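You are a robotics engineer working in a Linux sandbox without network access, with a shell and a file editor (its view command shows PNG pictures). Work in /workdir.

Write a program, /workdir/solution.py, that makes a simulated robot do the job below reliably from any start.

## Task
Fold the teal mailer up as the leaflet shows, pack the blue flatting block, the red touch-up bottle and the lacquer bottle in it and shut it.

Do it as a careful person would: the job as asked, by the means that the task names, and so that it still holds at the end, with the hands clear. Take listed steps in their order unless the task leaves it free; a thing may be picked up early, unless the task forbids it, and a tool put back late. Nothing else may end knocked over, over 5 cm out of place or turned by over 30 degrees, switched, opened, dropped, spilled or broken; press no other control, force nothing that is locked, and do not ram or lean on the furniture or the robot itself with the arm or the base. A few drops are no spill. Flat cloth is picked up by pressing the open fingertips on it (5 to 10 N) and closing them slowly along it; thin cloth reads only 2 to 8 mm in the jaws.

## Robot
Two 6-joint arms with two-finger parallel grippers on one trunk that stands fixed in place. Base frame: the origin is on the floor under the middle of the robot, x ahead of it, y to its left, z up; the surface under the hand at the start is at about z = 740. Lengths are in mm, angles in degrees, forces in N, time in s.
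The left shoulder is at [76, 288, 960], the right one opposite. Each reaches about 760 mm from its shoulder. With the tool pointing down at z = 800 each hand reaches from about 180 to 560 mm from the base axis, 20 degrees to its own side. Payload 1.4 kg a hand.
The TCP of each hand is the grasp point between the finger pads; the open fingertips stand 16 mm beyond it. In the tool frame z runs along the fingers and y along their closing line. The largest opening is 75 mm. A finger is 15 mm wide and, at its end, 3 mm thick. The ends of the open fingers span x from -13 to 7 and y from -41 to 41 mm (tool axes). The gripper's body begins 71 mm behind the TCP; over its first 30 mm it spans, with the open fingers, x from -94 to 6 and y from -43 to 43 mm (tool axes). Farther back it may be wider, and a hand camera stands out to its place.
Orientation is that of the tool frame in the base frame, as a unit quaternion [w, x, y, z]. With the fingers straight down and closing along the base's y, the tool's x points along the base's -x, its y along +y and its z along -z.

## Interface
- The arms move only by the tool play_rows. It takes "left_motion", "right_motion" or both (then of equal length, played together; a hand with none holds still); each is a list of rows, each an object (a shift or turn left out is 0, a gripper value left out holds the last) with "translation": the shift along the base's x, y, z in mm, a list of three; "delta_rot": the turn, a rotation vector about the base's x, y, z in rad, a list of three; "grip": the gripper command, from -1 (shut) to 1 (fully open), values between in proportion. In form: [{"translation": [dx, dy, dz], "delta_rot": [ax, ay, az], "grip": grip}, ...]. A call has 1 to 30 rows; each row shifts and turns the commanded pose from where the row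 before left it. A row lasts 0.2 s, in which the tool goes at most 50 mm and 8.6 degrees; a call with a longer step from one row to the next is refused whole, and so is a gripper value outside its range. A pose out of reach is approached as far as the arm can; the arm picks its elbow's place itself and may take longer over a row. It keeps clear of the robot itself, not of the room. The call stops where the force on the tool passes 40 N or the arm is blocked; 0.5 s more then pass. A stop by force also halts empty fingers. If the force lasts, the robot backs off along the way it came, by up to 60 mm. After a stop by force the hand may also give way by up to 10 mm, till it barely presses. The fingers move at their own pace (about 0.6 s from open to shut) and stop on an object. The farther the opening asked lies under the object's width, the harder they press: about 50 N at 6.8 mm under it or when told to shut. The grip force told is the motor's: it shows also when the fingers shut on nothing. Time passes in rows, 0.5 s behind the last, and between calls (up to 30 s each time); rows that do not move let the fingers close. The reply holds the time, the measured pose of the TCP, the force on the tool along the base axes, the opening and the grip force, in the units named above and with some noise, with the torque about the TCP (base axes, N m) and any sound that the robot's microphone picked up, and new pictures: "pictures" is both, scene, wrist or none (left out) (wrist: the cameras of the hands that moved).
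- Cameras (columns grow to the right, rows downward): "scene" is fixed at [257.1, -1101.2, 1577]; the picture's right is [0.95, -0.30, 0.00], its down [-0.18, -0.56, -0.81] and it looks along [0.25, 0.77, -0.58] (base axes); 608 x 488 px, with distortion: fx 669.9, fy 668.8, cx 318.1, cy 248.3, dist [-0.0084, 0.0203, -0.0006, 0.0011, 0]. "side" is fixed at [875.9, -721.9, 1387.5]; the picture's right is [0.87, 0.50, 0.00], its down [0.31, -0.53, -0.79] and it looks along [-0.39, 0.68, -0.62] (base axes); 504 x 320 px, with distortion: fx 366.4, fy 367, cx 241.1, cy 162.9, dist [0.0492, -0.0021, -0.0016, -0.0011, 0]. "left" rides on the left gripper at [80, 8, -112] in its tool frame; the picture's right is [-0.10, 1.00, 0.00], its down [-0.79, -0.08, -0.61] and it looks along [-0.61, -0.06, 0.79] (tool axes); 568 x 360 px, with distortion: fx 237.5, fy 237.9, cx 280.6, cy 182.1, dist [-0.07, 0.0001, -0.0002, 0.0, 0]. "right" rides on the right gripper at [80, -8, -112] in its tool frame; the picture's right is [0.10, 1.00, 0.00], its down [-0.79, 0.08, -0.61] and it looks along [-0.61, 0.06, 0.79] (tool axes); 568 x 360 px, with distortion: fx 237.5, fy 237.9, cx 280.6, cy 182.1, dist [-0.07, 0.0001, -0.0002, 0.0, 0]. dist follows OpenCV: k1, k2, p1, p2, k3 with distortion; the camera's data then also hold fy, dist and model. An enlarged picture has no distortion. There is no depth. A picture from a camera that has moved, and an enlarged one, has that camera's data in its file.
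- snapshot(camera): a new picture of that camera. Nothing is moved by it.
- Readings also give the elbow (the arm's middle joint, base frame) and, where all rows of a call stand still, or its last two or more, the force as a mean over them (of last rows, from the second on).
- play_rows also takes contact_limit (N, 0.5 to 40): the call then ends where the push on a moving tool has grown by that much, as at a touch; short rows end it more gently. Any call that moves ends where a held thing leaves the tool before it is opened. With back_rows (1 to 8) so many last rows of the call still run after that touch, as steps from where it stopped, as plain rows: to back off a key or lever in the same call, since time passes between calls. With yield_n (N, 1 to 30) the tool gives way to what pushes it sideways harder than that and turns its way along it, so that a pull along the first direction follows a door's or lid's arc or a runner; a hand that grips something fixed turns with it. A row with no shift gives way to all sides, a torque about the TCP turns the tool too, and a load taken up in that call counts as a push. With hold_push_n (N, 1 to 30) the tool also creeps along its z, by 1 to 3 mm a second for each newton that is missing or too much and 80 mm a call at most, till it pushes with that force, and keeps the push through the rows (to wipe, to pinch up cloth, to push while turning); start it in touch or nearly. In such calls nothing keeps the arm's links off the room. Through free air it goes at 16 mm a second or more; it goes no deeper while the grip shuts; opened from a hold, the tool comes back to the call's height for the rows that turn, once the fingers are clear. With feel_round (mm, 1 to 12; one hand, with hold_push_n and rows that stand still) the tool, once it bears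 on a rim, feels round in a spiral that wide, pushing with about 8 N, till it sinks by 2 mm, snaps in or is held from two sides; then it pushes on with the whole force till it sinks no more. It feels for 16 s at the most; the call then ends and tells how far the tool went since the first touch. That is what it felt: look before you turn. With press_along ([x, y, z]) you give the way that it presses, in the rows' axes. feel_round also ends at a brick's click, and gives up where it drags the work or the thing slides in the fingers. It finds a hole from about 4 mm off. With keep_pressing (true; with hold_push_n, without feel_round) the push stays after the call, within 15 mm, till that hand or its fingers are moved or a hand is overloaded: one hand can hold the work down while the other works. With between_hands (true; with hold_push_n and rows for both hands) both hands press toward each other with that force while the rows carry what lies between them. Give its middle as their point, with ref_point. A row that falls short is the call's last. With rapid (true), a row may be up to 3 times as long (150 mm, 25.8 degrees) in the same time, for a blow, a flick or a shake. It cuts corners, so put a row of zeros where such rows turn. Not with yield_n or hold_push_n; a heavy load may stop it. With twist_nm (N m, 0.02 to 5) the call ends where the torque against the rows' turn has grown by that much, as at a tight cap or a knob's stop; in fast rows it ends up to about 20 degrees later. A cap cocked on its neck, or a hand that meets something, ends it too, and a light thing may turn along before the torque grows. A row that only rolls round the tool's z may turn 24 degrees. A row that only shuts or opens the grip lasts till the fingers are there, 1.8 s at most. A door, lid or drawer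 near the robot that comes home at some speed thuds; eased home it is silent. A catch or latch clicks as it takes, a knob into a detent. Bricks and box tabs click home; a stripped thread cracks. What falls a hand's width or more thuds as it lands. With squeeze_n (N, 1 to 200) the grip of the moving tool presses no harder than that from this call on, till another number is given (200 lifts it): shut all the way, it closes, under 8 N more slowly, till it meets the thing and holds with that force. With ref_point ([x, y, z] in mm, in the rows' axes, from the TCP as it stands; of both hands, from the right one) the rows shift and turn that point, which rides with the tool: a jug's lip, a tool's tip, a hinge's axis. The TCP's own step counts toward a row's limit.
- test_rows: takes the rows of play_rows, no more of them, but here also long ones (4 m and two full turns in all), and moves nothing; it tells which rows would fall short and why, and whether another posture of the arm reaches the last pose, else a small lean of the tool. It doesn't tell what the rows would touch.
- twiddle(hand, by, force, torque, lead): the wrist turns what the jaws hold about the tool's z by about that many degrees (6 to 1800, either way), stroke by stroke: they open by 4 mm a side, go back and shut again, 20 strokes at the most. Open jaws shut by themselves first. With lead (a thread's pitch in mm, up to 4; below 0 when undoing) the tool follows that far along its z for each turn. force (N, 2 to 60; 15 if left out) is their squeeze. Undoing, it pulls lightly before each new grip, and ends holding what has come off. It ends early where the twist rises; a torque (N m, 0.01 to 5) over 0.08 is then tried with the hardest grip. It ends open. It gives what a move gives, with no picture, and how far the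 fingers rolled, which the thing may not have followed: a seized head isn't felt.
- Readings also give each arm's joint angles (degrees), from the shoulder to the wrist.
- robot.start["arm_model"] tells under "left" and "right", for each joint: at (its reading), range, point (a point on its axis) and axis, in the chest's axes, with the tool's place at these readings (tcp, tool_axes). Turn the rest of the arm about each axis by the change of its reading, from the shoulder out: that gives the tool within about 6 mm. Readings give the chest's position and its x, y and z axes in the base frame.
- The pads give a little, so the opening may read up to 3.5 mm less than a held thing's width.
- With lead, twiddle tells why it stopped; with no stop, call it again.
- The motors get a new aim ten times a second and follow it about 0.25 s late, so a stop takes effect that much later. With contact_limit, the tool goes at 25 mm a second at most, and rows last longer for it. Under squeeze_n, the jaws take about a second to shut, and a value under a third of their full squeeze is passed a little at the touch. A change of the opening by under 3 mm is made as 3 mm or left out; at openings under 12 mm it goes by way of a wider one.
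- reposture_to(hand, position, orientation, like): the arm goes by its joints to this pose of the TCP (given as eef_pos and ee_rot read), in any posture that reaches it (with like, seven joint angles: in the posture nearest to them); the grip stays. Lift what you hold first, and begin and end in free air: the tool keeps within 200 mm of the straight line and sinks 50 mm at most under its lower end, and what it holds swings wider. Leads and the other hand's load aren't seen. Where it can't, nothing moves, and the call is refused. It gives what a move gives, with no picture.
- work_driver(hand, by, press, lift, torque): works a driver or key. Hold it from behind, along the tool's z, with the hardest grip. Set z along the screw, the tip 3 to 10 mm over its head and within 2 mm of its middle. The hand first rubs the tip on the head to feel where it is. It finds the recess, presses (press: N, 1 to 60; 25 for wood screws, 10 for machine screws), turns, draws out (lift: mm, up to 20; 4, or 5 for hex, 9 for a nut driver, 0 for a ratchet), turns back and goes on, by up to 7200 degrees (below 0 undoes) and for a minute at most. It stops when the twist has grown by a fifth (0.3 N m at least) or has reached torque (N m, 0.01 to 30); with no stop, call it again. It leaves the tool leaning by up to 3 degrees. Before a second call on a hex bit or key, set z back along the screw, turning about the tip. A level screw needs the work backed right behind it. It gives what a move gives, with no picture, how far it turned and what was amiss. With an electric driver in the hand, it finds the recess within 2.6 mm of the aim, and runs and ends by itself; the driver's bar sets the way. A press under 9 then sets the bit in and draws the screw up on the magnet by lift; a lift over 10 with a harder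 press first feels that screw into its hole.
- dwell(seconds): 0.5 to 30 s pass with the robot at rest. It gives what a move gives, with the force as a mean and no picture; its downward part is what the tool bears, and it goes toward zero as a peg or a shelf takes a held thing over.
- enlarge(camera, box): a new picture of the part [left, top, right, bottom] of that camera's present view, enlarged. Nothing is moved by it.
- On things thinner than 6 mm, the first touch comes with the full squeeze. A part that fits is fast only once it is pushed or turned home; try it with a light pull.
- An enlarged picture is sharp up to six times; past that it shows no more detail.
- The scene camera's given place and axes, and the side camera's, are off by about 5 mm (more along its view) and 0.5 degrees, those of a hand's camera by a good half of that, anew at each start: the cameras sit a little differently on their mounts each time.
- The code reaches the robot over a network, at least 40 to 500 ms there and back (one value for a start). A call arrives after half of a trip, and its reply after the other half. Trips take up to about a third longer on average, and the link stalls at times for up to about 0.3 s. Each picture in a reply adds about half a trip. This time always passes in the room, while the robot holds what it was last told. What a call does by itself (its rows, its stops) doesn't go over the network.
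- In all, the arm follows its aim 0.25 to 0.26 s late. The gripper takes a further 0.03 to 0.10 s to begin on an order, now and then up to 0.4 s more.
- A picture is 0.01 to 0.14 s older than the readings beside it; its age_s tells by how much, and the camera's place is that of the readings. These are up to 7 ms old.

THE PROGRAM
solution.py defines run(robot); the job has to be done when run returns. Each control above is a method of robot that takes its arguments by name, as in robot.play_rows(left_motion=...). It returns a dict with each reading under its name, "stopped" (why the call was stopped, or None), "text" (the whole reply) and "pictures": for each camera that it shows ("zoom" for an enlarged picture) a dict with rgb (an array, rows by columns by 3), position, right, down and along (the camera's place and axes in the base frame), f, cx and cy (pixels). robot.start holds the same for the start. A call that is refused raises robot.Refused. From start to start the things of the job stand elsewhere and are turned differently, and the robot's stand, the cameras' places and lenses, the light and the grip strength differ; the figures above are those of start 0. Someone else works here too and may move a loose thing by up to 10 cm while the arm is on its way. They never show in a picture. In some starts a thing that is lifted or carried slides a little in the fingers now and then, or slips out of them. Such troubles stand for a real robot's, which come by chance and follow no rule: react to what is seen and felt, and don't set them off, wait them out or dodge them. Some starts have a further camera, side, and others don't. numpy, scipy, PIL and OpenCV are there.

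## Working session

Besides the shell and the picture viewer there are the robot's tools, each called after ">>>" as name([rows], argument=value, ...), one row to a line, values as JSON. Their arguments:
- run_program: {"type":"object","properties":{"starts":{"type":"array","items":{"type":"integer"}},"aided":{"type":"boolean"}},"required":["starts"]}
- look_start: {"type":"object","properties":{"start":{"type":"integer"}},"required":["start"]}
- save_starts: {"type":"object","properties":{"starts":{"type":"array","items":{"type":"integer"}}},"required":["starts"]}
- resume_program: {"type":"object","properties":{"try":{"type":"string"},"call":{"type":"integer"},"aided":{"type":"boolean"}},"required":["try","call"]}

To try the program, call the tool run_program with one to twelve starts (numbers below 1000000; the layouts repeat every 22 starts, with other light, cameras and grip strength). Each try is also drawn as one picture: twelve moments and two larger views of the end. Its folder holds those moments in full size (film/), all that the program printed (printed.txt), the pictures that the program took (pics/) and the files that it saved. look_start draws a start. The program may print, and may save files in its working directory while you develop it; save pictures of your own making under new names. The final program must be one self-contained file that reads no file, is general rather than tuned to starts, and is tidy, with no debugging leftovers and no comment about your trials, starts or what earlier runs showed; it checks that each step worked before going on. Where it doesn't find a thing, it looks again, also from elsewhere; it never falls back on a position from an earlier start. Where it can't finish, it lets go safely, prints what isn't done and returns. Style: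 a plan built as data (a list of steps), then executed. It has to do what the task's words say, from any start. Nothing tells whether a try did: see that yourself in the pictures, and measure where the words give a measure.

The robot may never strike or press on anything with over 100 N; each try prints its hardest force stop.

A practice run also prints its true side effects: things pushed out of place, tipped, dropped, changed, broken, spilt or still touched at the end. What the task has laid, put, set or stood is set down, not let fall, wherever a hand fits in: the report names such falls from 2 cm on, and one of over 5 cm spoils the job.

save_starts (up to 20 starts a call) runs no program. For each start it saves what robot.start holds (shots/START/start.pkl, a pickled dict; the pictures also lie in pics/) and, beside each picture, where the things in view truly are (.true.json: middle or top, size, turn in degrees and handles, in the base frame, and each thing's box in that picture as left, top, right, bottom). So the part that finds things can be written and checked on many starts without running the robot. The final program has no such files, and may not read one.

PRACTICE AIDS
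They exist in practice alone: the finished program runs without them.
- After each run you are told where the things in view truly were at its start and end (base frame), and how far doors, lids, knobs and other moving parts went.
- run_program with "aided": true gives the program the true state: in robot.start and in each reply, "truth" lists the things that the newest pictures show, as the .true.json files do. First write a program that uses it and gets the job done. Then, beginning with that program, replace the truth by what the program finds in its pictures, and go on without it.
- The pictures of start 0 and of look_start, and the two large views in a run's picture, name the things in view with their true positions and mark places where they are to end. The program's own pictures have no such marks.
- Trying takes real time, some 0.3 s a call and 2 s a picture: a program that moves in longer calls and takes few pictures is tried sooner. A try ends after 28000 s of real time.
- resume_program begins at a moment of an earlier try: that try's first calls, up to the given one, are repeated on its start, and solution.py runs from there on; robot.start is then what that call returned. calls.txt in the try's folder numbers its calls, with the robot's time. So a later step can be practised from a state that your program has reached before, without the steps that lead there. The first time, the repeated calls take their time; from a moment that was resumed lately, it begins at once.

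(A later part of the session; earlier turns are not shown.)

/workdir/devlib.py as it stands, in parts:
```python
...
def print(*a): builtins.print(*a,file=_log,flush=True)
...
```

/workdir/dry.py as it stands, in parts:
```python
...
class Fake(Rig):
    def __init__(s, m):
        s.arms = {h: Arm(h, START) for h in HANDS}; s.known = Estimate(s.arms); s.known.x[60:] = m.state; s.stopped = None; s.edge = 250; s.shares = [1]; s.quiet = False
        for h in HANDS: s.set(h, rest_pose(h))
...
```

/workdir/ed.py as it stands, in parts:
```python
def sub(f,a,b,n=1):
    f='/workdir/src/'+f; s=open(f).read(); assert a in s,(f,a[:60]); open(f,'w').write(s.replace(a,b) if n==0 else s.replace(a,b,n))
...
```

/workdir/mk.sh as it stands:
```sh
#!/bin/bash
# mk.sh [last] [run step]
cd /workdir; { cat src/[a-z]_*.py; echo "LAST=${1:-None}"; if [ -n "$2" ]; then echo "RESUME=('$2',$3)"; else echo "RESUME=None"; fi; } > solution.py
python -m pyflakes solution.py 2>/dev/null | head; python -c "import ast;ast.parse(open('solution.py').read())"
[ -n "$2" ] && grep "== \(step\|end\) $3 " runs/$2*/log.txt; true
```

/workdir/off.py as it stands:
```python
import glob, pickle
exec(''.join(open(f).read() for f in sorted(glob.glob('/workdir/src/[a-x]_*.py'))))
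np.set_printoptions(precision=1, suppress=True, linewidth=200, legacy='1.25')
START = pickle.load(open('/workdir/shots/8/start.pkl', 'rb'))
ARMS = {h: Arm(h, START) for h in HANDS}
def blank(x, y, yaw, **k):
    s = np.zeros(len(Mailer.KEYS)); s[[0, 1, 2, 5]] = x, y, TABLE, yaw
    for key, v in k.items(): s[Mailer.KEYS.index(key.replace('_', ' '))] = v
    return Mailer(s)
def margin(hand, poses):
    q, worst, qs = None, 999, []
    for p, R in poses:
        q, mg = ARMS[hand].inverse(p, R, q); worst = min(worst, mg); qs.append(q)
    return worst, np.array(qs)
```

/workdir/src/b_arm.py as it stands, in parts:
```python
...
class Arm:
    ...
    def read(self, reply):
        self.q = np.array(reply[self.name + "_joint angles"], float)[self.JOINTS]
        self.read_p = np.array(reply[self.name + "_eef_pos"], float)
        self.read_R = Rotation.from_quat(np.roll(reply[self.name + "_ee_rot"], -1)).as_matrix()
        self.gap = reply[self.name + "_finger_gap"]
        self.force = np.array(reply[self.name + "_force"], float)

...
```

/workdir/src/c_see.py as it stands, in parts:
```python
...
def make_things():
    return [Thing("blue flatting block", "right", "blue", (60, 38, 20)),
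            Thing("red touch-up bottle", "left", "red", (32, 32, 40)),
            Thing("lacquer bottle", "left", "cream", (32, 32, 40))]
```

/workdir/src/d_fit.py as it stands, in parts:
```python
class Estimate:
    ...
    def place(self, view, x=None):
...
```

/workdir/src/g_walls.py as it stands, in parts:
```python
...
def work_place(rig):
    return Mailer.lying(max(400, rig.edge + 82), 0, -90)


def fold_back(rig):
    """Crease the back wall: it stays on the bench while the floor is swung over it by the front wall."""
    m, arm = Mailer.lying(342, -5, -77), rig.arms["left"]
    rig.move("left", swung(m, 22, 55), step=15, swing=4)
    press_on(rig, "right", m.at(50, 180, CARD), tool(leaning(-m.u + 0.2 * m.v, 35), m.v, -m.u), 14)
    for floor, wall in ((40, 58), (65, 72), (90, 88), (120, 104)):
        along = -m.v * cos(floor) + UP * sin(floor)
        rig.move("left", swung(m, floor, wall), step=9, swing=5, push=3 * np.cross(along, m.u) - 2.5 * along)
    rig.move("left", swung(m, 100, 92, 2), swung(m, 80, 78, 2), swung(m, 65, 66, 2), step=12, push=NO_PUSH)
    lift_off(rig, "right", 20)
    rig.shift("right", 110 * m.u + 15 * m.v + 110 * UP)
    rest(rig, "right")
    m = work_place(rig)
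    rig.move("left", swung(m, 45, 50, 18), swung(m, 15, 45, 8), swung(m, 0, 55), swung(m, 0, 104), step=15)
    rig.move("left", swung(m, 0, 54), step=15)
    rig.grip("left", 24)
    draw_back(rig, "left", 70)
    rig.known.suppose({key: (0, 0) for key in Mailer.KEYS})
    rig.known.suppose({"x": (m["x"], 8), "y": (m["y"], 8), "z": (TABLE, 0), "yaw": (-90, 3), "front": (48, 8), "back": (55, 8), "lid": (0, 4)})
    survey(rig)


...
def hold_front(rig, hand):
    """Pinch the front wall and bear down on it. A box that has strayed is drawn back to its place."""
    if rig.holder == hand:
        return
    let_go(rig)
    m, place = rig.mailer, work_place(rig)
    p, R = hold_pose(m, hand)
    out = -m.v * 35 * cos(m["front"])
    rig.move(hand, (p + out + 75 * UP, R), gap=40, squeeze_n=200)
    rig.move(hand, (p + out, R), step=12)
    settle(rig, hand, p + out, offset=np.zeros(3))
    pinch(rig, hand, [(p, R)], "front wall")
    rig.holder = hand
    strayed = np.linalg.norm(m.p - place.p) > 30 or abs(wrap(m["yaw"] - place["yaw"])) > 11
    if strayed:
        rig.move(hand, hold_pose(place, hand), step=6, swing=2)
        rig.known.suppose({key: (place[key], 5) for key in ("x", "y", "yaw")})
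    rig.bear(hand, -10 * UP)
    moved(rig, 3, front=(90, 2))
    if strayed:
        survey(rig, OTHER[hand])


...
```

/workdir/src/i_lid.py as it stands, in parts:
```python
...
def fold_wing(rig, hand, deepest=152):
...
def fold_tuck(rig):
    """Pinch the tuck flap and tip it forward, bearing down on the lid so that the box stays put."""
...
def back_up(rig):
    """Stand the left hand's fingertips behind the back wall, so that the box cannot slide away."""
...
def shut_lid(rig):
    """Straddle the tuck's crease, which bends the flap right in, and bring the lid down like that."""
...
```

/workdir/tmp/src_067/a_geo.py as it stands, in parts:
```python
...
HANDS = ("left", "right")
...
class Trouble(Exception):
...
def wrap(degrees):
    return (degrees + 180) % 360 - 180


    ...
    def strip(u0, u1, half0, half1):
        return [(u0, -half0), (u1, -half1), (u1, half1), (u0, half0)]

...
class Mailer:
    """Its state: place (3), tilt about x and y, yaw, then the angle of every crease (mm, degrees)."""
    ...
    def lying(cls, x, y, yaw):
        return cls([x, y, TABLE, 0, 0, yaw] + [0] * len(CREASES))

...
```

```bash
cd /workdir && cat src/j_things.py; cat dry.py; cat tmp/q2.py
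```

```text
# ---------------------------------------------------------------- the things to pack
LOOKOUTS = [(470, 300), (520, 110), (400, 450), (640, 300), (330, 170), (480, -60)]
WAITING_PLACES = {"left": [(x, y) for x in range(330, 571, 40) for y in (440, 490, 540)],
                  "right": [(590, -335), (600, -350), (585, -320)]}
SLOTS = {"blue": (31, 2, 29), "red": (-36, 22, 39), "cream": (-26, -14, 21)}
STAND = (vec(0, 0, 0), np.eye(3), vec(165, 1000, 855))
SEEN = 0.42


def look_out(rig, hand, x, y):
    """A picture of the bench round a point on the hand's own side, from high up."""
    arm, point = rig.arms[hand], vec(x, y * OUTWARD[hand], TABLE)
    poses = [watching(arm, point, distance, tilt, 0) for tilt in (0, 12) for distance in (400, 450, 350)]
    rig.move(hand, next((pose for pose in poses if arm.inverse(*pose)[1] > 8), rest_pose(hand)), gap=75)
    return rig.picture(hand)


def spot(rig, thing, view, near=None):
    likeness, p, R = thing.match(view, near)
    note("  spot", thing.colour, view.name, likeness, p, R is not None and bearing(R[:, 0]), R is not None and R[2, 2] > 0.9, truth_of(thing.name))
    if likeness > SEEN:
        thing.p, thing.R = p, R
    return likeness > SEEN


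def find_things(rig, *things):
    """Look for them from one place after another."""
    missing = list(things or rig.things)
    for hand in HANDS:
        for x, y in LOOKOUTS:
            if any(thing.hand == hand for thing in missing):
                view = look_out(rig, hand, x, y)
                missing = [thing for thing in missing if thing.hand != hand or not spot(rig, thing, view)]
        if any(thing.hand == hand for thing in things or rig.things):
            rest(rig, hand)
    if missing:
        raise Trouble(f"the {missing[0].name} is nowhere to be seen")


def holding(thing, foot, way, pitch):
    """The pose that holds a thing which stands at a point, the fingers pointing down and that way."""
    R = tool(leaning(heading(way), pitch), heading(way + 90), -heading(way))
    return tip_at(foot + 3 * heading(way) + (13 if thing.height() > 25 else 9) * UP, R)


def room(rig, thing, poses, gap, carried=False):
    """How far the hand, and the thing if it is carried, keep from the other things, the mailer and the robot's stand."""
    balls = [(80, 0, -112, 24), (-44, 0, -150, 42)] + [(0, 0, 8, thing.size.max() / 2)] * carried
    balls += [(x, side * (gap / 2 + 1 + 20 * s), 16 - 87 * s, 3) for s in np.linspace(0, 1, 12) for side in (-1, 1)
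              for x in np.linspace(3, -6 - 51 * s - 34 * s * s, 4)]
    balls = np.array(balls)
    middles = np.array([p + balls[:, :3] @ R.T for p, R in poses])
    solids = [STAND] + [(other.p, other.R, other.size / 2) for other in rig.things if other is not thing]
    for name, (R, p) in rig.mailer.frames().items():
        low, high = PANELS[name][3].min(0), PANELS[name][3].max(0)
        if abs(R[2, 2]) < 0.8:
            solids.append((p + R @ vec(*(low + high), CARD) / 2, R, vec(*(high - low), CARD) / 2))
    beyond = np.array([np.abs((middles - p) @ R) - half for p, R, half in solids])
    return (np.linalg.norm(beyond.clip(0), axis=3) + beyond.max(3).clip(None, 0) - balls[:, 3]).min()


def best_hold(rig, thing, pitches, widest=65):
    """(merit, way, pitch, opening); a merit below zero means out of reach or no room."""
    arm = rig.arms[thing.hand]
    out = bearing(thing.p - arm.base)
    if thing.round and thing.R[2, 2] > 0.9:
        ways = [*(out + np.arange(-60, 61, 20)), *(rig.mailer["yaw"] + vec(0, 90, 180))]
    else:
        ways = [bearing(sign * axis) for axis in thing.R.T[2 * thing.round:] if abs(axis[2]) < 0.5 for sign in (-1, 1)]
    choices = [(-99, out, pitches[0], 75)]
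    for way in ways:
        width = thing.width(way)
        for pitch in pitches if width < widest else ():
            poses = [raised(holding(thing, thing.foot(), way, pitch), height) for height in (0, 25, 50, 70)]
            reach = min(arm.inverse(*poses[0])[1], arm.inverse(*poses[-1])[1]) - 5
            for gap, bonus in ((min(75, width + 26), 4), (width + 12, 0)):
                merit = min(reach, room(rig, thing, poses, gap), 10 + bonus - 5 * (width > 50))
                choices.append((merit - (merit > 5) * (abs(wrap(way - out)) + abs(pitch - 24)) / 40, way, pitch, gap))
    return max(choices)


def take(rig, thing, pitches, widest=65):
    """Hover over a thing till it is seen to stay where it is, then grip it. Gives the way and pitch of the hand."""
    hand, arm = thing.hand, rig.arms[thing.hand]
    for _ in range(6):
        merit, way, pitch, gap = best_hold(rig, thing, pitches, widest)
        if merit < -4:
            raise Trouble(f"the {hand} hand cannot get at the {thing.name}")
        before = thing.p
        rig.move(hand, raised(holding(thing, thing.foot(), way, pitch), 75), gap=gap, squeeze_n=200)
        rig.recover(hand)
        view = rig.picture(hand)
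        keep(rig, view)
        if not spot(rig, thing, view, before):
            find_things(rig, thing)
            continue
        merit, new_way, pitch, gap = best_hold(rig, thing, [pitch], widest)
        if np.linalg.norm(thing.p - before) > 12 or merit < -4:
            continue
        pose, width = holding(thing, thing.foot(), new_way, pitch), thing.width(new_way)
        rig.move(hand, raised(pose, 72), gap=gap)
        settle(rig, hand, pose[0], (1, 1, 0), np.zeros(3), within=3)
        if rig.move(hand, raised(pose, 8), step=12):
            settle(rig, hand, pose[0], offset=np.zeros(3))
            rig.grip(hand, 0, squeeze_n=25)
            note("  gap", arm.gap, arm.tip(), new_way, pitch, merit)
            if width - 6 < arm.gap < width + 4:
                return new_way, pitch
        release(rig, thing, gap)
    raise Trouble(f"the {hand} hand kept missing the {thing.name}")


def release(rig, thing, gap, by=80 * UP):
    rig.grip(thing.hand, gap, squeeze_n=200)
    rig.shift(thing.hand, by, step=14)


def carry(rig, thing, route, goal):
    """Take a held thing along a route and set it down. False if it slipped out or had to be put back."""
    hand, arm = thing.hand, rig.arms[thing.hand]
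    start, width = arm.pose(), arm.gap

    def held():
        return arm.gap > width - 7 and "left the tool" not in (rig.stopped or "")

    if rig.move(hand, *route, step=25) and held():
        settle(rig, hand, route[-1][0], (1, 1, 0), np.zeros(3))
        if held() and rig.move(hand, raised(goal, 8), step=10):
            settle(rig, hand, raised(goal, 4)[0], offset=np.zeros(3))
            rig.shift(hand, -6 * UP, step=3)
    if held() and np.linalg.norm(arm.pose()[0] - goal[0]) < 15:
        thing.p, thing.R = goal[0] + goal[1] @ start[1].T @ (thing.p - start[0]), goal[1] @ start[1].T @ thing.R
        return True
    note("  SLIP", arm.gap, arm.tip(), rig.stopped)
    if held():
        rig.shift(hand, (start[0][2] + 95 - arm.pose()[0][2]) * UP, step=15)
        rig.recover(hand)
        rig.move(hand, raised(start, 95), start, step=12)
    else:
        thing.p = vec(*arm.tip()[:2], thing.p[2])
    release(rig, thing, min(75, width + 12), max(0, TABLE + 120 - arm.tip()[2]) * UP)
    rig.recover(hand)
    if not spot(rig, thing, rig.picture(hand), thing.p):
        find_things(rig, thing)
    return False


def over_the_bench(rig, thing, goal):
    """A route to above a pose: just clear of the bench, or higher if something stands in between."""
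    start = rig.arms[thing.hand].aim
    for height in (12, 57, 90):
        route = [raised(start, height), (vec(*goal[0][:2], start[0][2] + height), goal[1])]
        if room(rig, thing, rig.line(thing.hand, route, 15)[height // 15:], thing.size[1], True) > 6:
            break
    return route


def park(rig, thing):
    """Stand a thing aside, turned so that it is easy to pick up again."""
    hand, arm = thing.hand, rig.arms[thing.hand]
    places = np.array([vec(x, y, TABLE) for x, y in WAITING_PLACES[hand] if x > rig.edge + 70])
    others = np.array([other.p for other in rig.things if other is not thing])
    clear = np.minimum(off_the_blank(*rig.mailer.local(places).T[:2]) - 55, np.linalg.norm(places[:, None] - others, axis=2).min(1) - 105)
    foot = places[(np.linalg.norm(places - thing.p, axis=1) + np.abs(places[:, 1]) - 20 * clear.clip(None, 0)).argmin()]
    if clear.max() < -25:
        return
    rest(rig, OTHER[hand])
    way, pitch = take(rig, thing, (8, 24, 36, 48, 56))
    width, out = thing.width(way), bearing(foot - arm.base)
    ways = [out - 65, out + 65, out - 45, out + 45] * int(width > 50) + [out]
    goals = [holding(thing, foot, way, pitch) for way in ways]
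    goal = next((goal for goal in goals if arm.inverse(*raised(goal, 70))[1] > 8), goals[-1])
    if carry(rig, thing, over_the_bench(rig, thing, goal), goal):
        release(rig, thing, min(75, width + 22))
        note("  parked", thing.p)
        if not spot(rig, thing, rig.picture(hand), thing.p):
            find_things(rig, thing)


def ready_to_pack(rig, thing):
    return best_hold(rig, thing, [SLOTS[thing.colour][2]], 50)[0] > 2


def clear_bench(rig):
    """Move the things to where neither the blank nor the hands will pass."""
    for thing in sorted(rig.things, key=lambda thing: -thing.p[1]):
        for _ in range(3):
            x, y = thing.p[0], thing.p[1] * OUTWARD[thing.hand]
            aside = y > 420 if thing.round else y > 385 or (x > 570 and y > 305)
            if not (aside and ready_to_pack(rig, thing)):
                park(rig, thing)
    rest(rig)


def pack(rig, colour):
    thing, (u, v, pitch) = next(thing for thing in rig.things if thing.colour == colour), SLOTS[colour]
    hand = thing.hand
    rest(rig, OTHER[hand])
    for _ in range(5):
        if not ready_to_pack(rig, thing):
            park(rig, thing)
            continue
        width = thing.width(take(rig, thing, [pitch], 50)[0])
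        m = rig.mailer

        def at(u, v, w):
            return holding(thing, m.at(u, v, w), bearing(m.v), pitch)

        beside = -185 * OUTWARD[hand]
        route = over_the_bench(rig, thing, at(beside, -25, 0)) + [at(beside, -25, 86), at(u, v - 22, 86), at(u, v, 72)]
        if carry(rig, thing, route, at(u, v, CARD)):
            release(rig, thing, width + 7, 85 * UP - 10 * m.v)
            peek(rig, hand), note(truth_of(thing.name), truth_of("teal mailer"))
            rig.move(hand, at(beside, -40, 110))
            moved(rig, 4)
            survey(rig, hand)
            return
        rest(rig, hand)
        moved(rig, 8)
        survey(rig, hand)
    raise Trouble(f"the {thing.name} kept slipping")
"""offline dry run: from dry import *; rig=fake(blank(...)); step(rig) -> prints reach margin + clearances per move"""
exec(open('/workdir/off.py').read())
import traceback, sys
from scipy.spatial import cKDTree
def note(*a): pass
def peek(*a, **k): pass
def _box(lo, hi, d=7):
    g = np.stack(np.meshgrid(*[np.linspace(a, b, max(2, int(abs(b - a) / d) + 2)) for a, b in zip(lo, hi)]), -1).reshape(-1, 3)
    return g[np.any(np.isclose(g, lo) | np.isclose(g, hi), 1)]
def _cyl(r, z0, z1): return np.array([(-44 + r * cos(a), r * sin(a), z) for a in range(0, 360, 15) for z in np.arange(z0, z1, -8)])
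def cloud(hand, gap):
    tip, fin = [], []
    for z in np.arange(16, -72, -3.):
        s = (16 - z) / 87; x0 = -9 - 85 * (0.6 * s + 0.4 * s * s); t = 3 + 22 * s
        for x in np.linspace(x0, 6, int((6 - x0) / 5) + 2):
            for y in (gap / 2, gap / 2 + t):
                (tip if z > 0 else fin).extend([(x, y, z), (x, -y, z)])
    cy = 8 * OUTWARD[hand]
    return {'tip': np.array(tip), 'fin': np.array(fin), 'rail': _box((-94, -43, -101), (6, 43, -71)), 'body': np.vstack([_cyl(30, -101, -150), _cyl(42, -150, -280)]),
            'cam': np.vstack([_box((-14, cy - 7, -130), (70, cy + 7, -112)), _box((64, cy - 14, -130), (94, cy + 14, -98))])}
def panel_dist(frames, name, P):
    R, p = frames[name]; L = (P - p) @ R; a = PANELS[name][3]; b = np.roll(a, -1, 0)
    t = np.clip((((L[:, None, :2] - a) * (b - a)).sum(2)) / ((b - a) ** 2).sum(1), 0, 1)
    e = np.linalg.norm(L[:, None, :2] - a - t[..., None] * (b - a), axis=2).min(1); ins = inside(a, L[:, :2])
    return np.hypot(np.where(ins, 0, e), L[:, 2] - 1.5).min() - 1.5
def ab(n): return ''.join(w[0] for w in n.split()).upper() if ' ' in n else n
def world(hand, pose, gap): return {k: c @ pose[1].T + pose[0] for k, c in cloud(hand, gap).items()}
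def clear(hand, pose, gap, m, within=10, other=None):
    out = {}; fr = m.frames(); W = world(hand, pose, gap)
    for part, P in W.items():
        for name in NAMES:
            c = fr[name][0][:, :2] @ PANELS[name][3].mean(0) + fr[name][1]; near = P[np.linalg.norm(P - c, axis=1) < 115]
            if len(near):
                d = panel_dist(fr, name, near)
                if d < (within if part != 'tip' else 2): out[part + ':' + ab(name)] = d
        if part != 'tip' and P[:, 2].min() - TABLE < within: out[part + ':table'] = P[:, 2].min() - TABLE
        d = np.maximum(P[:, 0] - 163, P[:, 2] - 850).min()
        if d < 15: out[part + ':stand'] = d
    if other is not None:
        T = cKDTree(other)
        for part, P in W.items():
            d = T.query(P)[0].min()
            if d < 45: out[part + ':HAND'] = d
    return out
class Fake(Rig):
    def __init__(s, m):
        s.arms = {h: Arm(h, START) for h in HANDS}; s.known = Estimate(s.arms); s.known.x[60:] = m.state; s.stopped = None; s.edge = 250; s.shares = [1]; s.quiet = False
        for h in HANDS: s.set(h, rest_pose(h))
    def set(s, h, pose, gap=None):
        a = s.arms[h]; q, mg = a.inverse(*pose, a.q)
        if mg < -80: q2, mg2 = a.inverse(*pose); q, mg = (q2, mg2 - 0) if mg2 > 0 else (q, mg)
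        a.q = a.aim_q = q; a.aim = a.command = pose; a.read_p, a.read_R = pose
        if gap is not None: a.gap = max(gap, 2.1)
        return mg
    def play(s, paths, gaps=None, pushes=None, **k):
        where = [f for f in traceback.extract_stack() if f.name not in ('play', 'move', 'shift', 'grip', 'bear', '<module>')]
        src = '>'.join(f.name for f in where[-2:]); n = max(map(len, paths.values()))
        res = {h: [99, {}] for h in paths}
        for i in range(n):
            for h, path in paths.items():
                g = (gaps or {}).get(h); k = i * len(path) // n; g = g if g is None or np.isscalar(g) else g[k]
                res[h][0] = min(res[h][0], s.set(h, path[k], g))
                if not s.quiet and (i % 2 == 0 or i == n - 1):
                    o = s.arms[OTHER[h]]; O = np.vstack(list(world(o.name, o.aim, o.gap).values()))
                    for key, d in clear(h, path[k], s.arms[h].gap, s.mailer, other=O).items(): res[h][1][key] = min(d, res[h][1].get(key, 99))
        for h, (mg, c) in res.items():
            if not s.quiet and (c or mg < 10 or VERBOSE): print('%-24s %s mg%3.0f tip%s' % (src, h[0], mg, s.mailer.local(s.arms[h].tip()).round()), ' '.join('%s=%.0f' % kv for kv in c.items()))
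        return True
    def recover(s, h): pass
    def wait(s, t): pass
    def look(s, *a, **k): return []
VERBOSE = False
def fake(m): return Fake(m)
def show(name, m, hands, eyes=((0, -1, 0.25), (1, -0.05, 0.1), (0.01, -0.1, 1)), k=1.3):
    """hands: {hand: (pose, gap)}; orthographic sketches in the mailer's frame"""
    ims = []
    for e in eyes:
        e = unit(m.R @ vec(*e)); r = unit(np.cross(UP, e)); d = -np.cross(e, r); im = np.full((480, 600, 3), 255, np.uint8); c = m.at(0, 0, 90)
        px = lambda P: np.round(np.c_[(P - c) @ r, (P - c) @ d] * k + (300, 240)).astype(np.int32)
        for n, (R, p) in m.frames().items(): cv2.polylines(im, [px(PANELS[n][3] @ R[:, :2].T + p + 1.5 * R[:, 2])], True, (120, 120, 0), 1)
        for h, (pose, gap) in hands.items():
            for part, P in world(h, pose, gap).items():
                for x, y in px(P[::1 if part in ('tip', 'fin') else 2]): cv2.circle(im, (int(x), int(y)), 0, (0, 0, 200) if h == 'right' else (200, 0, 0), -1)
        ims.append(im)
    cv2.imwrite(name, np.hstack(ims))
exec(open('/workdir/dry.py').read())
def keep(*a): pass
def truth_of(n): return ''
for e in (250,345):
    rig=Fake(blank(max(400,e+82),0,-90,front=90,back=90,tuck=45,lid=2,**{f'{h}_{n}':90 for h in HANDS for n in ('outer','top','inner','front_ear','back_ear','wing')})); rig.edge=e; rig.holder=None
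    rig.things=make_things()
    for t,p in zip(rig.things,((590,-335,750),(450,440,760),(560,490,760))): t.p=vec(*p)
    m=rig.mailer
    print(e,[ready_to_pack(rig,t) for t in rig.things])
    for t in rig.things:
        for u,v in ((SLOTS[t.colour][:2]),(0,0),(-58,-28),(55,25),(-105,0)):
            p=t.p; t.p=m.at(u,v,t.size[2]/2+3); print('  ',t.colour,u,v,np.round(best_hold(rig,t,(8,24,36,48,56))),end=''); t.p=p
        print()
    import io,contextlib
    b=io.StringIO()
    with contextlib.redirect_stdout(b): rig.shares=[1]; fold_tuck(rig); back_up(rig); shut_lid(rig)
    for l in b.getvalue().split('\n'):
        if ' mg' in l and float(l.split(' mg')[1][:3])<10: print(l[:100])
```

```bash
cd /workdir && ./mk.sh && cat > tmp/q4.py <<'EOF'
exec(open('/workdir/dry.py').read())
def keep(*a): pass
def truth_of(n): return ''
import io,contextlib
def worst(f):
    b=io.StringIO()
    with contextlib.redirect_stdout(b): f()
    r={}
    for l in b.getvalue().split('\n'):
        if ' mg' in l:
            k=l[:26].strip(); r[k]=min(r.get(k,99),float(l.split(' mg')[1][:3]))
    return ' '.join('%s=%d'%(k.replace(' ',''),v) for k,v in r.items() if v<12)
for x,y,yaw in ((400,0,-90),(420,15,-90),(400,0,-80),(400,0,-100),(400,-30,-90),(427,-45,-90),(427,-70,-90),(440,-55,-90),(440,-55,-100)):
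    rig=Fake(blank(x,y,yaw,front=90,back=90,tuck=45,lid=2,**{f'{h}_{n}':90 for h in HANDS for n in ('outer','top','inner','front_ear','back_ear','wing')})); rig.edge=345; rig.holder=None
    rig.things=make_things()
    def f(): rig.shares=[1]; fold_tuck(rig); back_up(rig); shut_lid(rig)
    print(x,y,yaw,worst(f))
EOF
time python tmp/q4.py; cat off.py
```

```text
400 0 -90 f>fold_tuckr=9 shut_lid>straddler=10
420 15 -90 shut_lid>straddler=-90 straddle>settler=-90 straddle>tracer=0
400 0 -80 f>fold_tuckr=4 shut_lid>straddler=0 straddle>settler=4 straddle>tracer=6
400 0 -100 
400 -30 -90 f>fold_tuckr=4
427 -45 -90 f>fold_tuckr=4 shut_lid>straddler=6 straddle>settler=10
427 -70 -90 f>fold_tuckr=1 shut_lid>straddler=7
440 -55 -90 f>fold_tuckr=4 f>back_upl=-90 shut_lid>straddler=2 straddle>settler=6 straddle>tracer=8 f>shut_lidl=-90 shut_lid>surveyl=-69
440 -55 -100 f>fold_tuckr=9 f>back_upl=-90 back_up>settlel=-90 f>shut_lidl=-90 shut_lid>surveyl=-56
import glob, pickle
exec(''.join(open(f).read() for f in sorted(glob.glob('/workdir/src/[a-x]_*.py'))))
np.set_printoptions(precision=1, suppress=True, linewidth=200, legacy='1.25')
START = pickle.load(open('/workdir/shots/8/start.pkl', 'rb'))
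ARMS = {h: Arm(h, START) for h in HANDS}
def blank(x, y, yaw, **k):
    s = np.zeros(len(Mailer.KEYS)); s[[0, 1, 2, 5]] = x, y, TABLE, yaw
    for key, v in k.items(): s[Mailer.KEYS.index(key.replace('_', ' '))] = v
    return Mailer(s)
def margin(hand, poses):
    q, worst, qs = None, 999, []
    for p, R in poses:
        q, mg = ARMS[hand].inverse(p, R, q); worst = min(worst, mg); qs.append(q)
    return worst, np.array(qs)
real	0m28.476s
user	0m28.372s
sys	0m0.096s
```

```bash
cd /workdir && cat > tmp/q4.py <<'EOF'
exec(open('/workdir/dry.py').read())
def keep(*a): pass
def truth_of(n): return ''
class F2(Fake):
    def set(s,h,pose,gap=None):
        mg=Fake.set(s,h,pose,gap); a=s.arms[h]
        if mg<s.w[h][0]:
            j=np.minimum(a.q-a.limits[:,0],a.limits[:,1]-a.q).argmin(); s.w[h]=(mg,j,[f.name for f in traceback.extract_stack()][2])
        return mg
print(ARMS['right'].limits.T)
for yaw in (-90,-98):
  for x in (370,390,410,430):
    out=[]
    for y in (20,0,-20,-40,-60):
        rig=F2.__new__(F2); rig.w={h:(99,) for h in HANDS}
        Fake.__init__(rig,blank(x,y,yaw,front=90,back=90,tuck=45,lid=2,**{f'{h}_{n}':90 for h in HANDS for n in ('outer','top','inner','front_ear','back_ear','wing')})); rig.edge=345; rig.holder=None; rig.quiet=True
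        def f(): rig.shares=[1]; fold_wing(rig,'left'); fold_wing(rig,'right'); fold_tuck(rig); back_up(rig); shut_lid(rig)
        f(); out.append(' '.join('%s%3.0f j%d %-6s'%(h[0],w[0],w[1],w[2][-6:]) for h,w in rig.w.items()))
    print(yaw,x,' | '.join(out))
EOF
time python tmp/q4.py
```

```text
[[-148.  -88.    2.  -88.    2. -118.]
 [ 173.  118.  175.   88.  178.  118.]]
-90 370 l 16 j3 d_wing r 10 j5 d_wing | l 13 j5 d_wing r  7 j3 d_tuck | l 10 j5 d_wing r  4 j3 d_tuck | l  7 j5 d_wing r  0 j3 d_tuck | l  5 j5 d_wing r -3 j3 d_tuck
-90 390 l 16 j3 d_wing r 10 j3 ut_lid | l 14 j5 d_wing r  8 j3 d_tuck | l 11 j5 d_wing r  5 j3 d_tuck | l  8 j5 d_wing r  2 j3 d_tuck | l  6 j5 d_wing r -1 j3 d_tuck
-90 410 l 16 j3 d_wing r-90 j3 ut_lid | l 15 j5 d_wing r  6 j3 ut_lid | l 12 j5 d_wing r  7 j3 d_tuck | l 10 j5 d_wing r  4 j3 d_tuck | l  7 j5 d_wing r  1 j3 d_tuck
-90 430 l 16 j3 d_wing r-90 j3 ut_lid | l 16 j5 d_wing r-90 j3 ut_lid | l 13 j5 d_wing r -0 j3 ut_lid | l 11 j5 d_wing r  4 j3 ut_lid | l  8 j5 d_wing r  3 j3 d_tuck
-98 370 l 15 j3 d_wing r  1 j5 d_wing | l 15 j3 d_wing r  4 j5 d_wing | l 16 j3 d_wing r  7 j5 d_wing | l 16 j3 d_wing r  5 j3 d_tuck | l 13 j5 d_wing r  2 j3 d_tuck
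-98 390 l 15 j3 d_wing r  2 j5 d_wing | l 15 j3 d_wing r  5 j5 d_wing | l 15 j3 d_wing r  8 j5 d_wing | l 16 j3 d_wing r  6 j3 d_tuck | l 15 j5 d_wing r  3 j3 d_tuck
-98 410 l 14 j3 d_wing r  3 j5 d_wing | l 15 j3 d_wing r  6 j5 d_wing | l 15 j3 d_wing r  9 j5 d_wing | l-90 j2 ack_up r  8 j3 d_tuck | l-90 j2 ack_up r  5 j3 d_tuck
-98 430 l-90 j3 ack_up r-90 j2 ut_lid | l-90 j3 ack_up r  3 j3 ut_lid | l-90 j2 ack_up r  9 j3 ut_lid | l-90 j2 ack_up r  9 j3 d_tuck | l-90 j2 ack_up r  7 j3 d_tuck
real	0m11.424s
user	0m11.487s
sys	0m0.038s
```

```bash
cd /workdir && grep -E "== step|look" runs/066_start17/log.txt | cut -c1-110 | awk '/== step/{s=$0; getline l; print s " || " l}' | tail -32
```

```text
== step 6 turn_blank [] call 74 || look 84 [0.62 0.74 0.29] [486.3 62.7 740. 0. 0. 148.5]  | true [475.0, 68.0, 742.0] y149.0 t0
== step 7 calibrate [False] call 124 || look 127 [0.68] [381.4 -33.3 740. 0. 0. 264.1]  | true [372.0, -28.0, 742.0] y-95.0 t0
== step 8 find_bench_edge [] call 147 || == step 9 clear_bench [] call 152
== step 10 overhang_front [] call 153 || look 165 [0.66 0.76 0.72] [293.3 -36.4 740. 0. 0. -90.3]  | true [282.0, -34.0, 742.0] y-90.0 t0
== step 11 lift_blank [] call 165 || look 186 [0.58 0.44] [387. -7. 765. 1.6 14.8 -95.4] back=7 lid=7 RO=8 RT=10 RI=10 | true [376.0, -3.0, 766.0] 
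== step 12 take_front [] call 186 || == step 13 fold_back [] call 192
== step 14 fold_front [] call 214 || look 241 [0.59 0.49 0.73] [404.6 0.2 740. 0. 0. -91.9] front=83 back=44 | true [393.0, 4.0, 741.0] y-91.0 t0 f
== step 15 press_back [] call 241 || look 261 [0.57 0.47 0.73] [400.9 0.3 740. 0. 0. -93.3] front=83 back=81 lid=2 | true [389.0, 4.0, 742.0] y-93.
== step 16 hold_front [right] call 261 || == step 17 fold_ear [left front] call 267
== step 18 fold_ear [left back] call 284 || look 302 [0.52 0.67] [400. -1.1 740. 0. -0. -93.7] front=88 back=69 lid=2 LFE=83 LBE=84 | true [388.0, 2.0, 74
== step 19 let_go [right] call 302 || == step 20 survey [] call 305
== step 21 hold_front [left] call 309 || == step 22 fold_ear [right front] call 316
== step 23 fold_ear [right back] call 333 || look 351 [0.52 0.73] [399.3 0.5 740. -0. 0. -93.4] front=89 back=66 LFE=83 LBE=84 RFE=85 RBE=94 | true [388.0,
== step 24 right_back [right] call 351 || == step 25 close_side [right] call 356
== step 26 survey [right] call 390 || look 393 [0.30 0.53] [399.9 6.9 740. -0. 0. -93.6] front=89 back=88 LFE=83 LBE=84 RFE=90 RBE=90 RO=91 RT=90 RI
== step 27 let_go [left] call 393 || == step 28 survey [] call 396
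== step 29 seat_side [right] call 400 || == step 30 survey [] call 408
== step 31 hold_front [right] call 412 || == step 32 close_side [left] call 416
== step 33 survey [left] call 444 || look 447 [0.36 0.63] [400.1 4.5 740. -0. 0. -94. ] front=88 back=88 LFE=90 LBE=90 LO=91 LT=90 LI=90 RFE=90 RBE
== step 34 let_go [right] call 447 || == step 35 survey [] call 450
== step 36 seat_side [left] call 454 || == step 37 survey [] call 462
== step 38 rest [left] call 466 || == step 39 pack [0 block] call 467
== step 40 rest [right] call 482 || == step 41 pack [1 rear] call 483
== step 42 pack [2 front] call 498 || == step 43 survey [] call 535
== step 44 hold_front [right] call 539 || == step 45 fold_wing [left] call 544
== step 46 let_go [right] call 562 || == step 47 survey [] call 565
== step 48 hold_front [left] call 569 || == step 49 fold_wing [right] call 576
== step 50 let_go [left] call 594 || == step 51 survey [] call 597
== step 52 fold_tuck [] call 601 || look 616 [0.38 0.71] [403.5 8.4 740. -0. -0. -94.5] front=89 back=89 lid=3 tuck=45 LFE=90 LBE=90 LW=88 LO=92 L
== step 53 back_up [] call 616 || look 622 [0.38 0.69] [403.7 8.1 740. 0. -0. -94.5] front=89 back=89 lid=3 tuck=45 LFE=90 LBE=90 LW=88 LO=92 LT
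== step 54 shut_lid [] call 622 || look 658 [0.63 0.50 0.38] [396.1 6.6 740. -0. -0. -93.5] front=88 back=89 lid=87 tuck=90 LFE=90 LBE=90 LW=90 L
== step 55 rest [] call 659 || look 658 [0.63 0.50 0.38] [396.1 6.6 740. -0. -0. -93.5] front=88 back=89 lid=87 tuck=90 LFE=90 LBE=90 LW=90 L
```

```bash
cd /workdir && python - <<'EOF'
exec(open('/workdir/ed.py').read())
sub('g_walls.py','''    return Mailer.lying(max(400, rig.edge + 82), 0, -90)''','''    """Where the box is made: on the bench, and within both hands' reach up to the top of its lid."""
    beyond = max(0, rig.edge - 324)
    return Mailer.lying(394 + beyond, -8 - beyond, -91)''')
sub('g_walls.py','''strayed = np.linalg.norm(m.p - place.p) > 30 or abs(wrap(m["yaw"] - place["yaw"])) > 11''','''strayed = np.linalg.norm(m.p - place.p) > 20 or abs(wrap(m["yaw"] - place["yaw"])) > 9''')
sub('g_walls.py','''"yaw": (-90, 3), "front": (48, 8)''','''"yaw": (m["yaw"], 3), "front": (48, 8)''')
EOF
cat ed.py; ./mk.sh
```

```text
def sub(f,a,b,n=1):
    f='/workdir/src/'+f; s=open(f).read(); assert a in s,(f,a[:60]); open(f,'w').write(s.replace(a,b) if n==0 else s.replace(a,b,n))
def fn(f,name,new):
    """replace a top-level function"""
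    import re
    f='/workdir/src/'+f; s=open(f).read()
    m=re.search(r'^def %s\(.*?(?=^\S|\Z)'%name,s,re.S|re.M) if 0 else None
    L=s.split('\n'); i=next(k for k,l in enumerate(L) if l.startswith('def %s('%name))
    j=next((k for k in range(i+1,len(L)) if L[k] and not L[k][0].isspace()),len(L))
    open(f,'w').write('\n'.join(L[:i]+(new.strip('\n').split('\n')+['',''] if new.strip() else [])+L[j:]))
```

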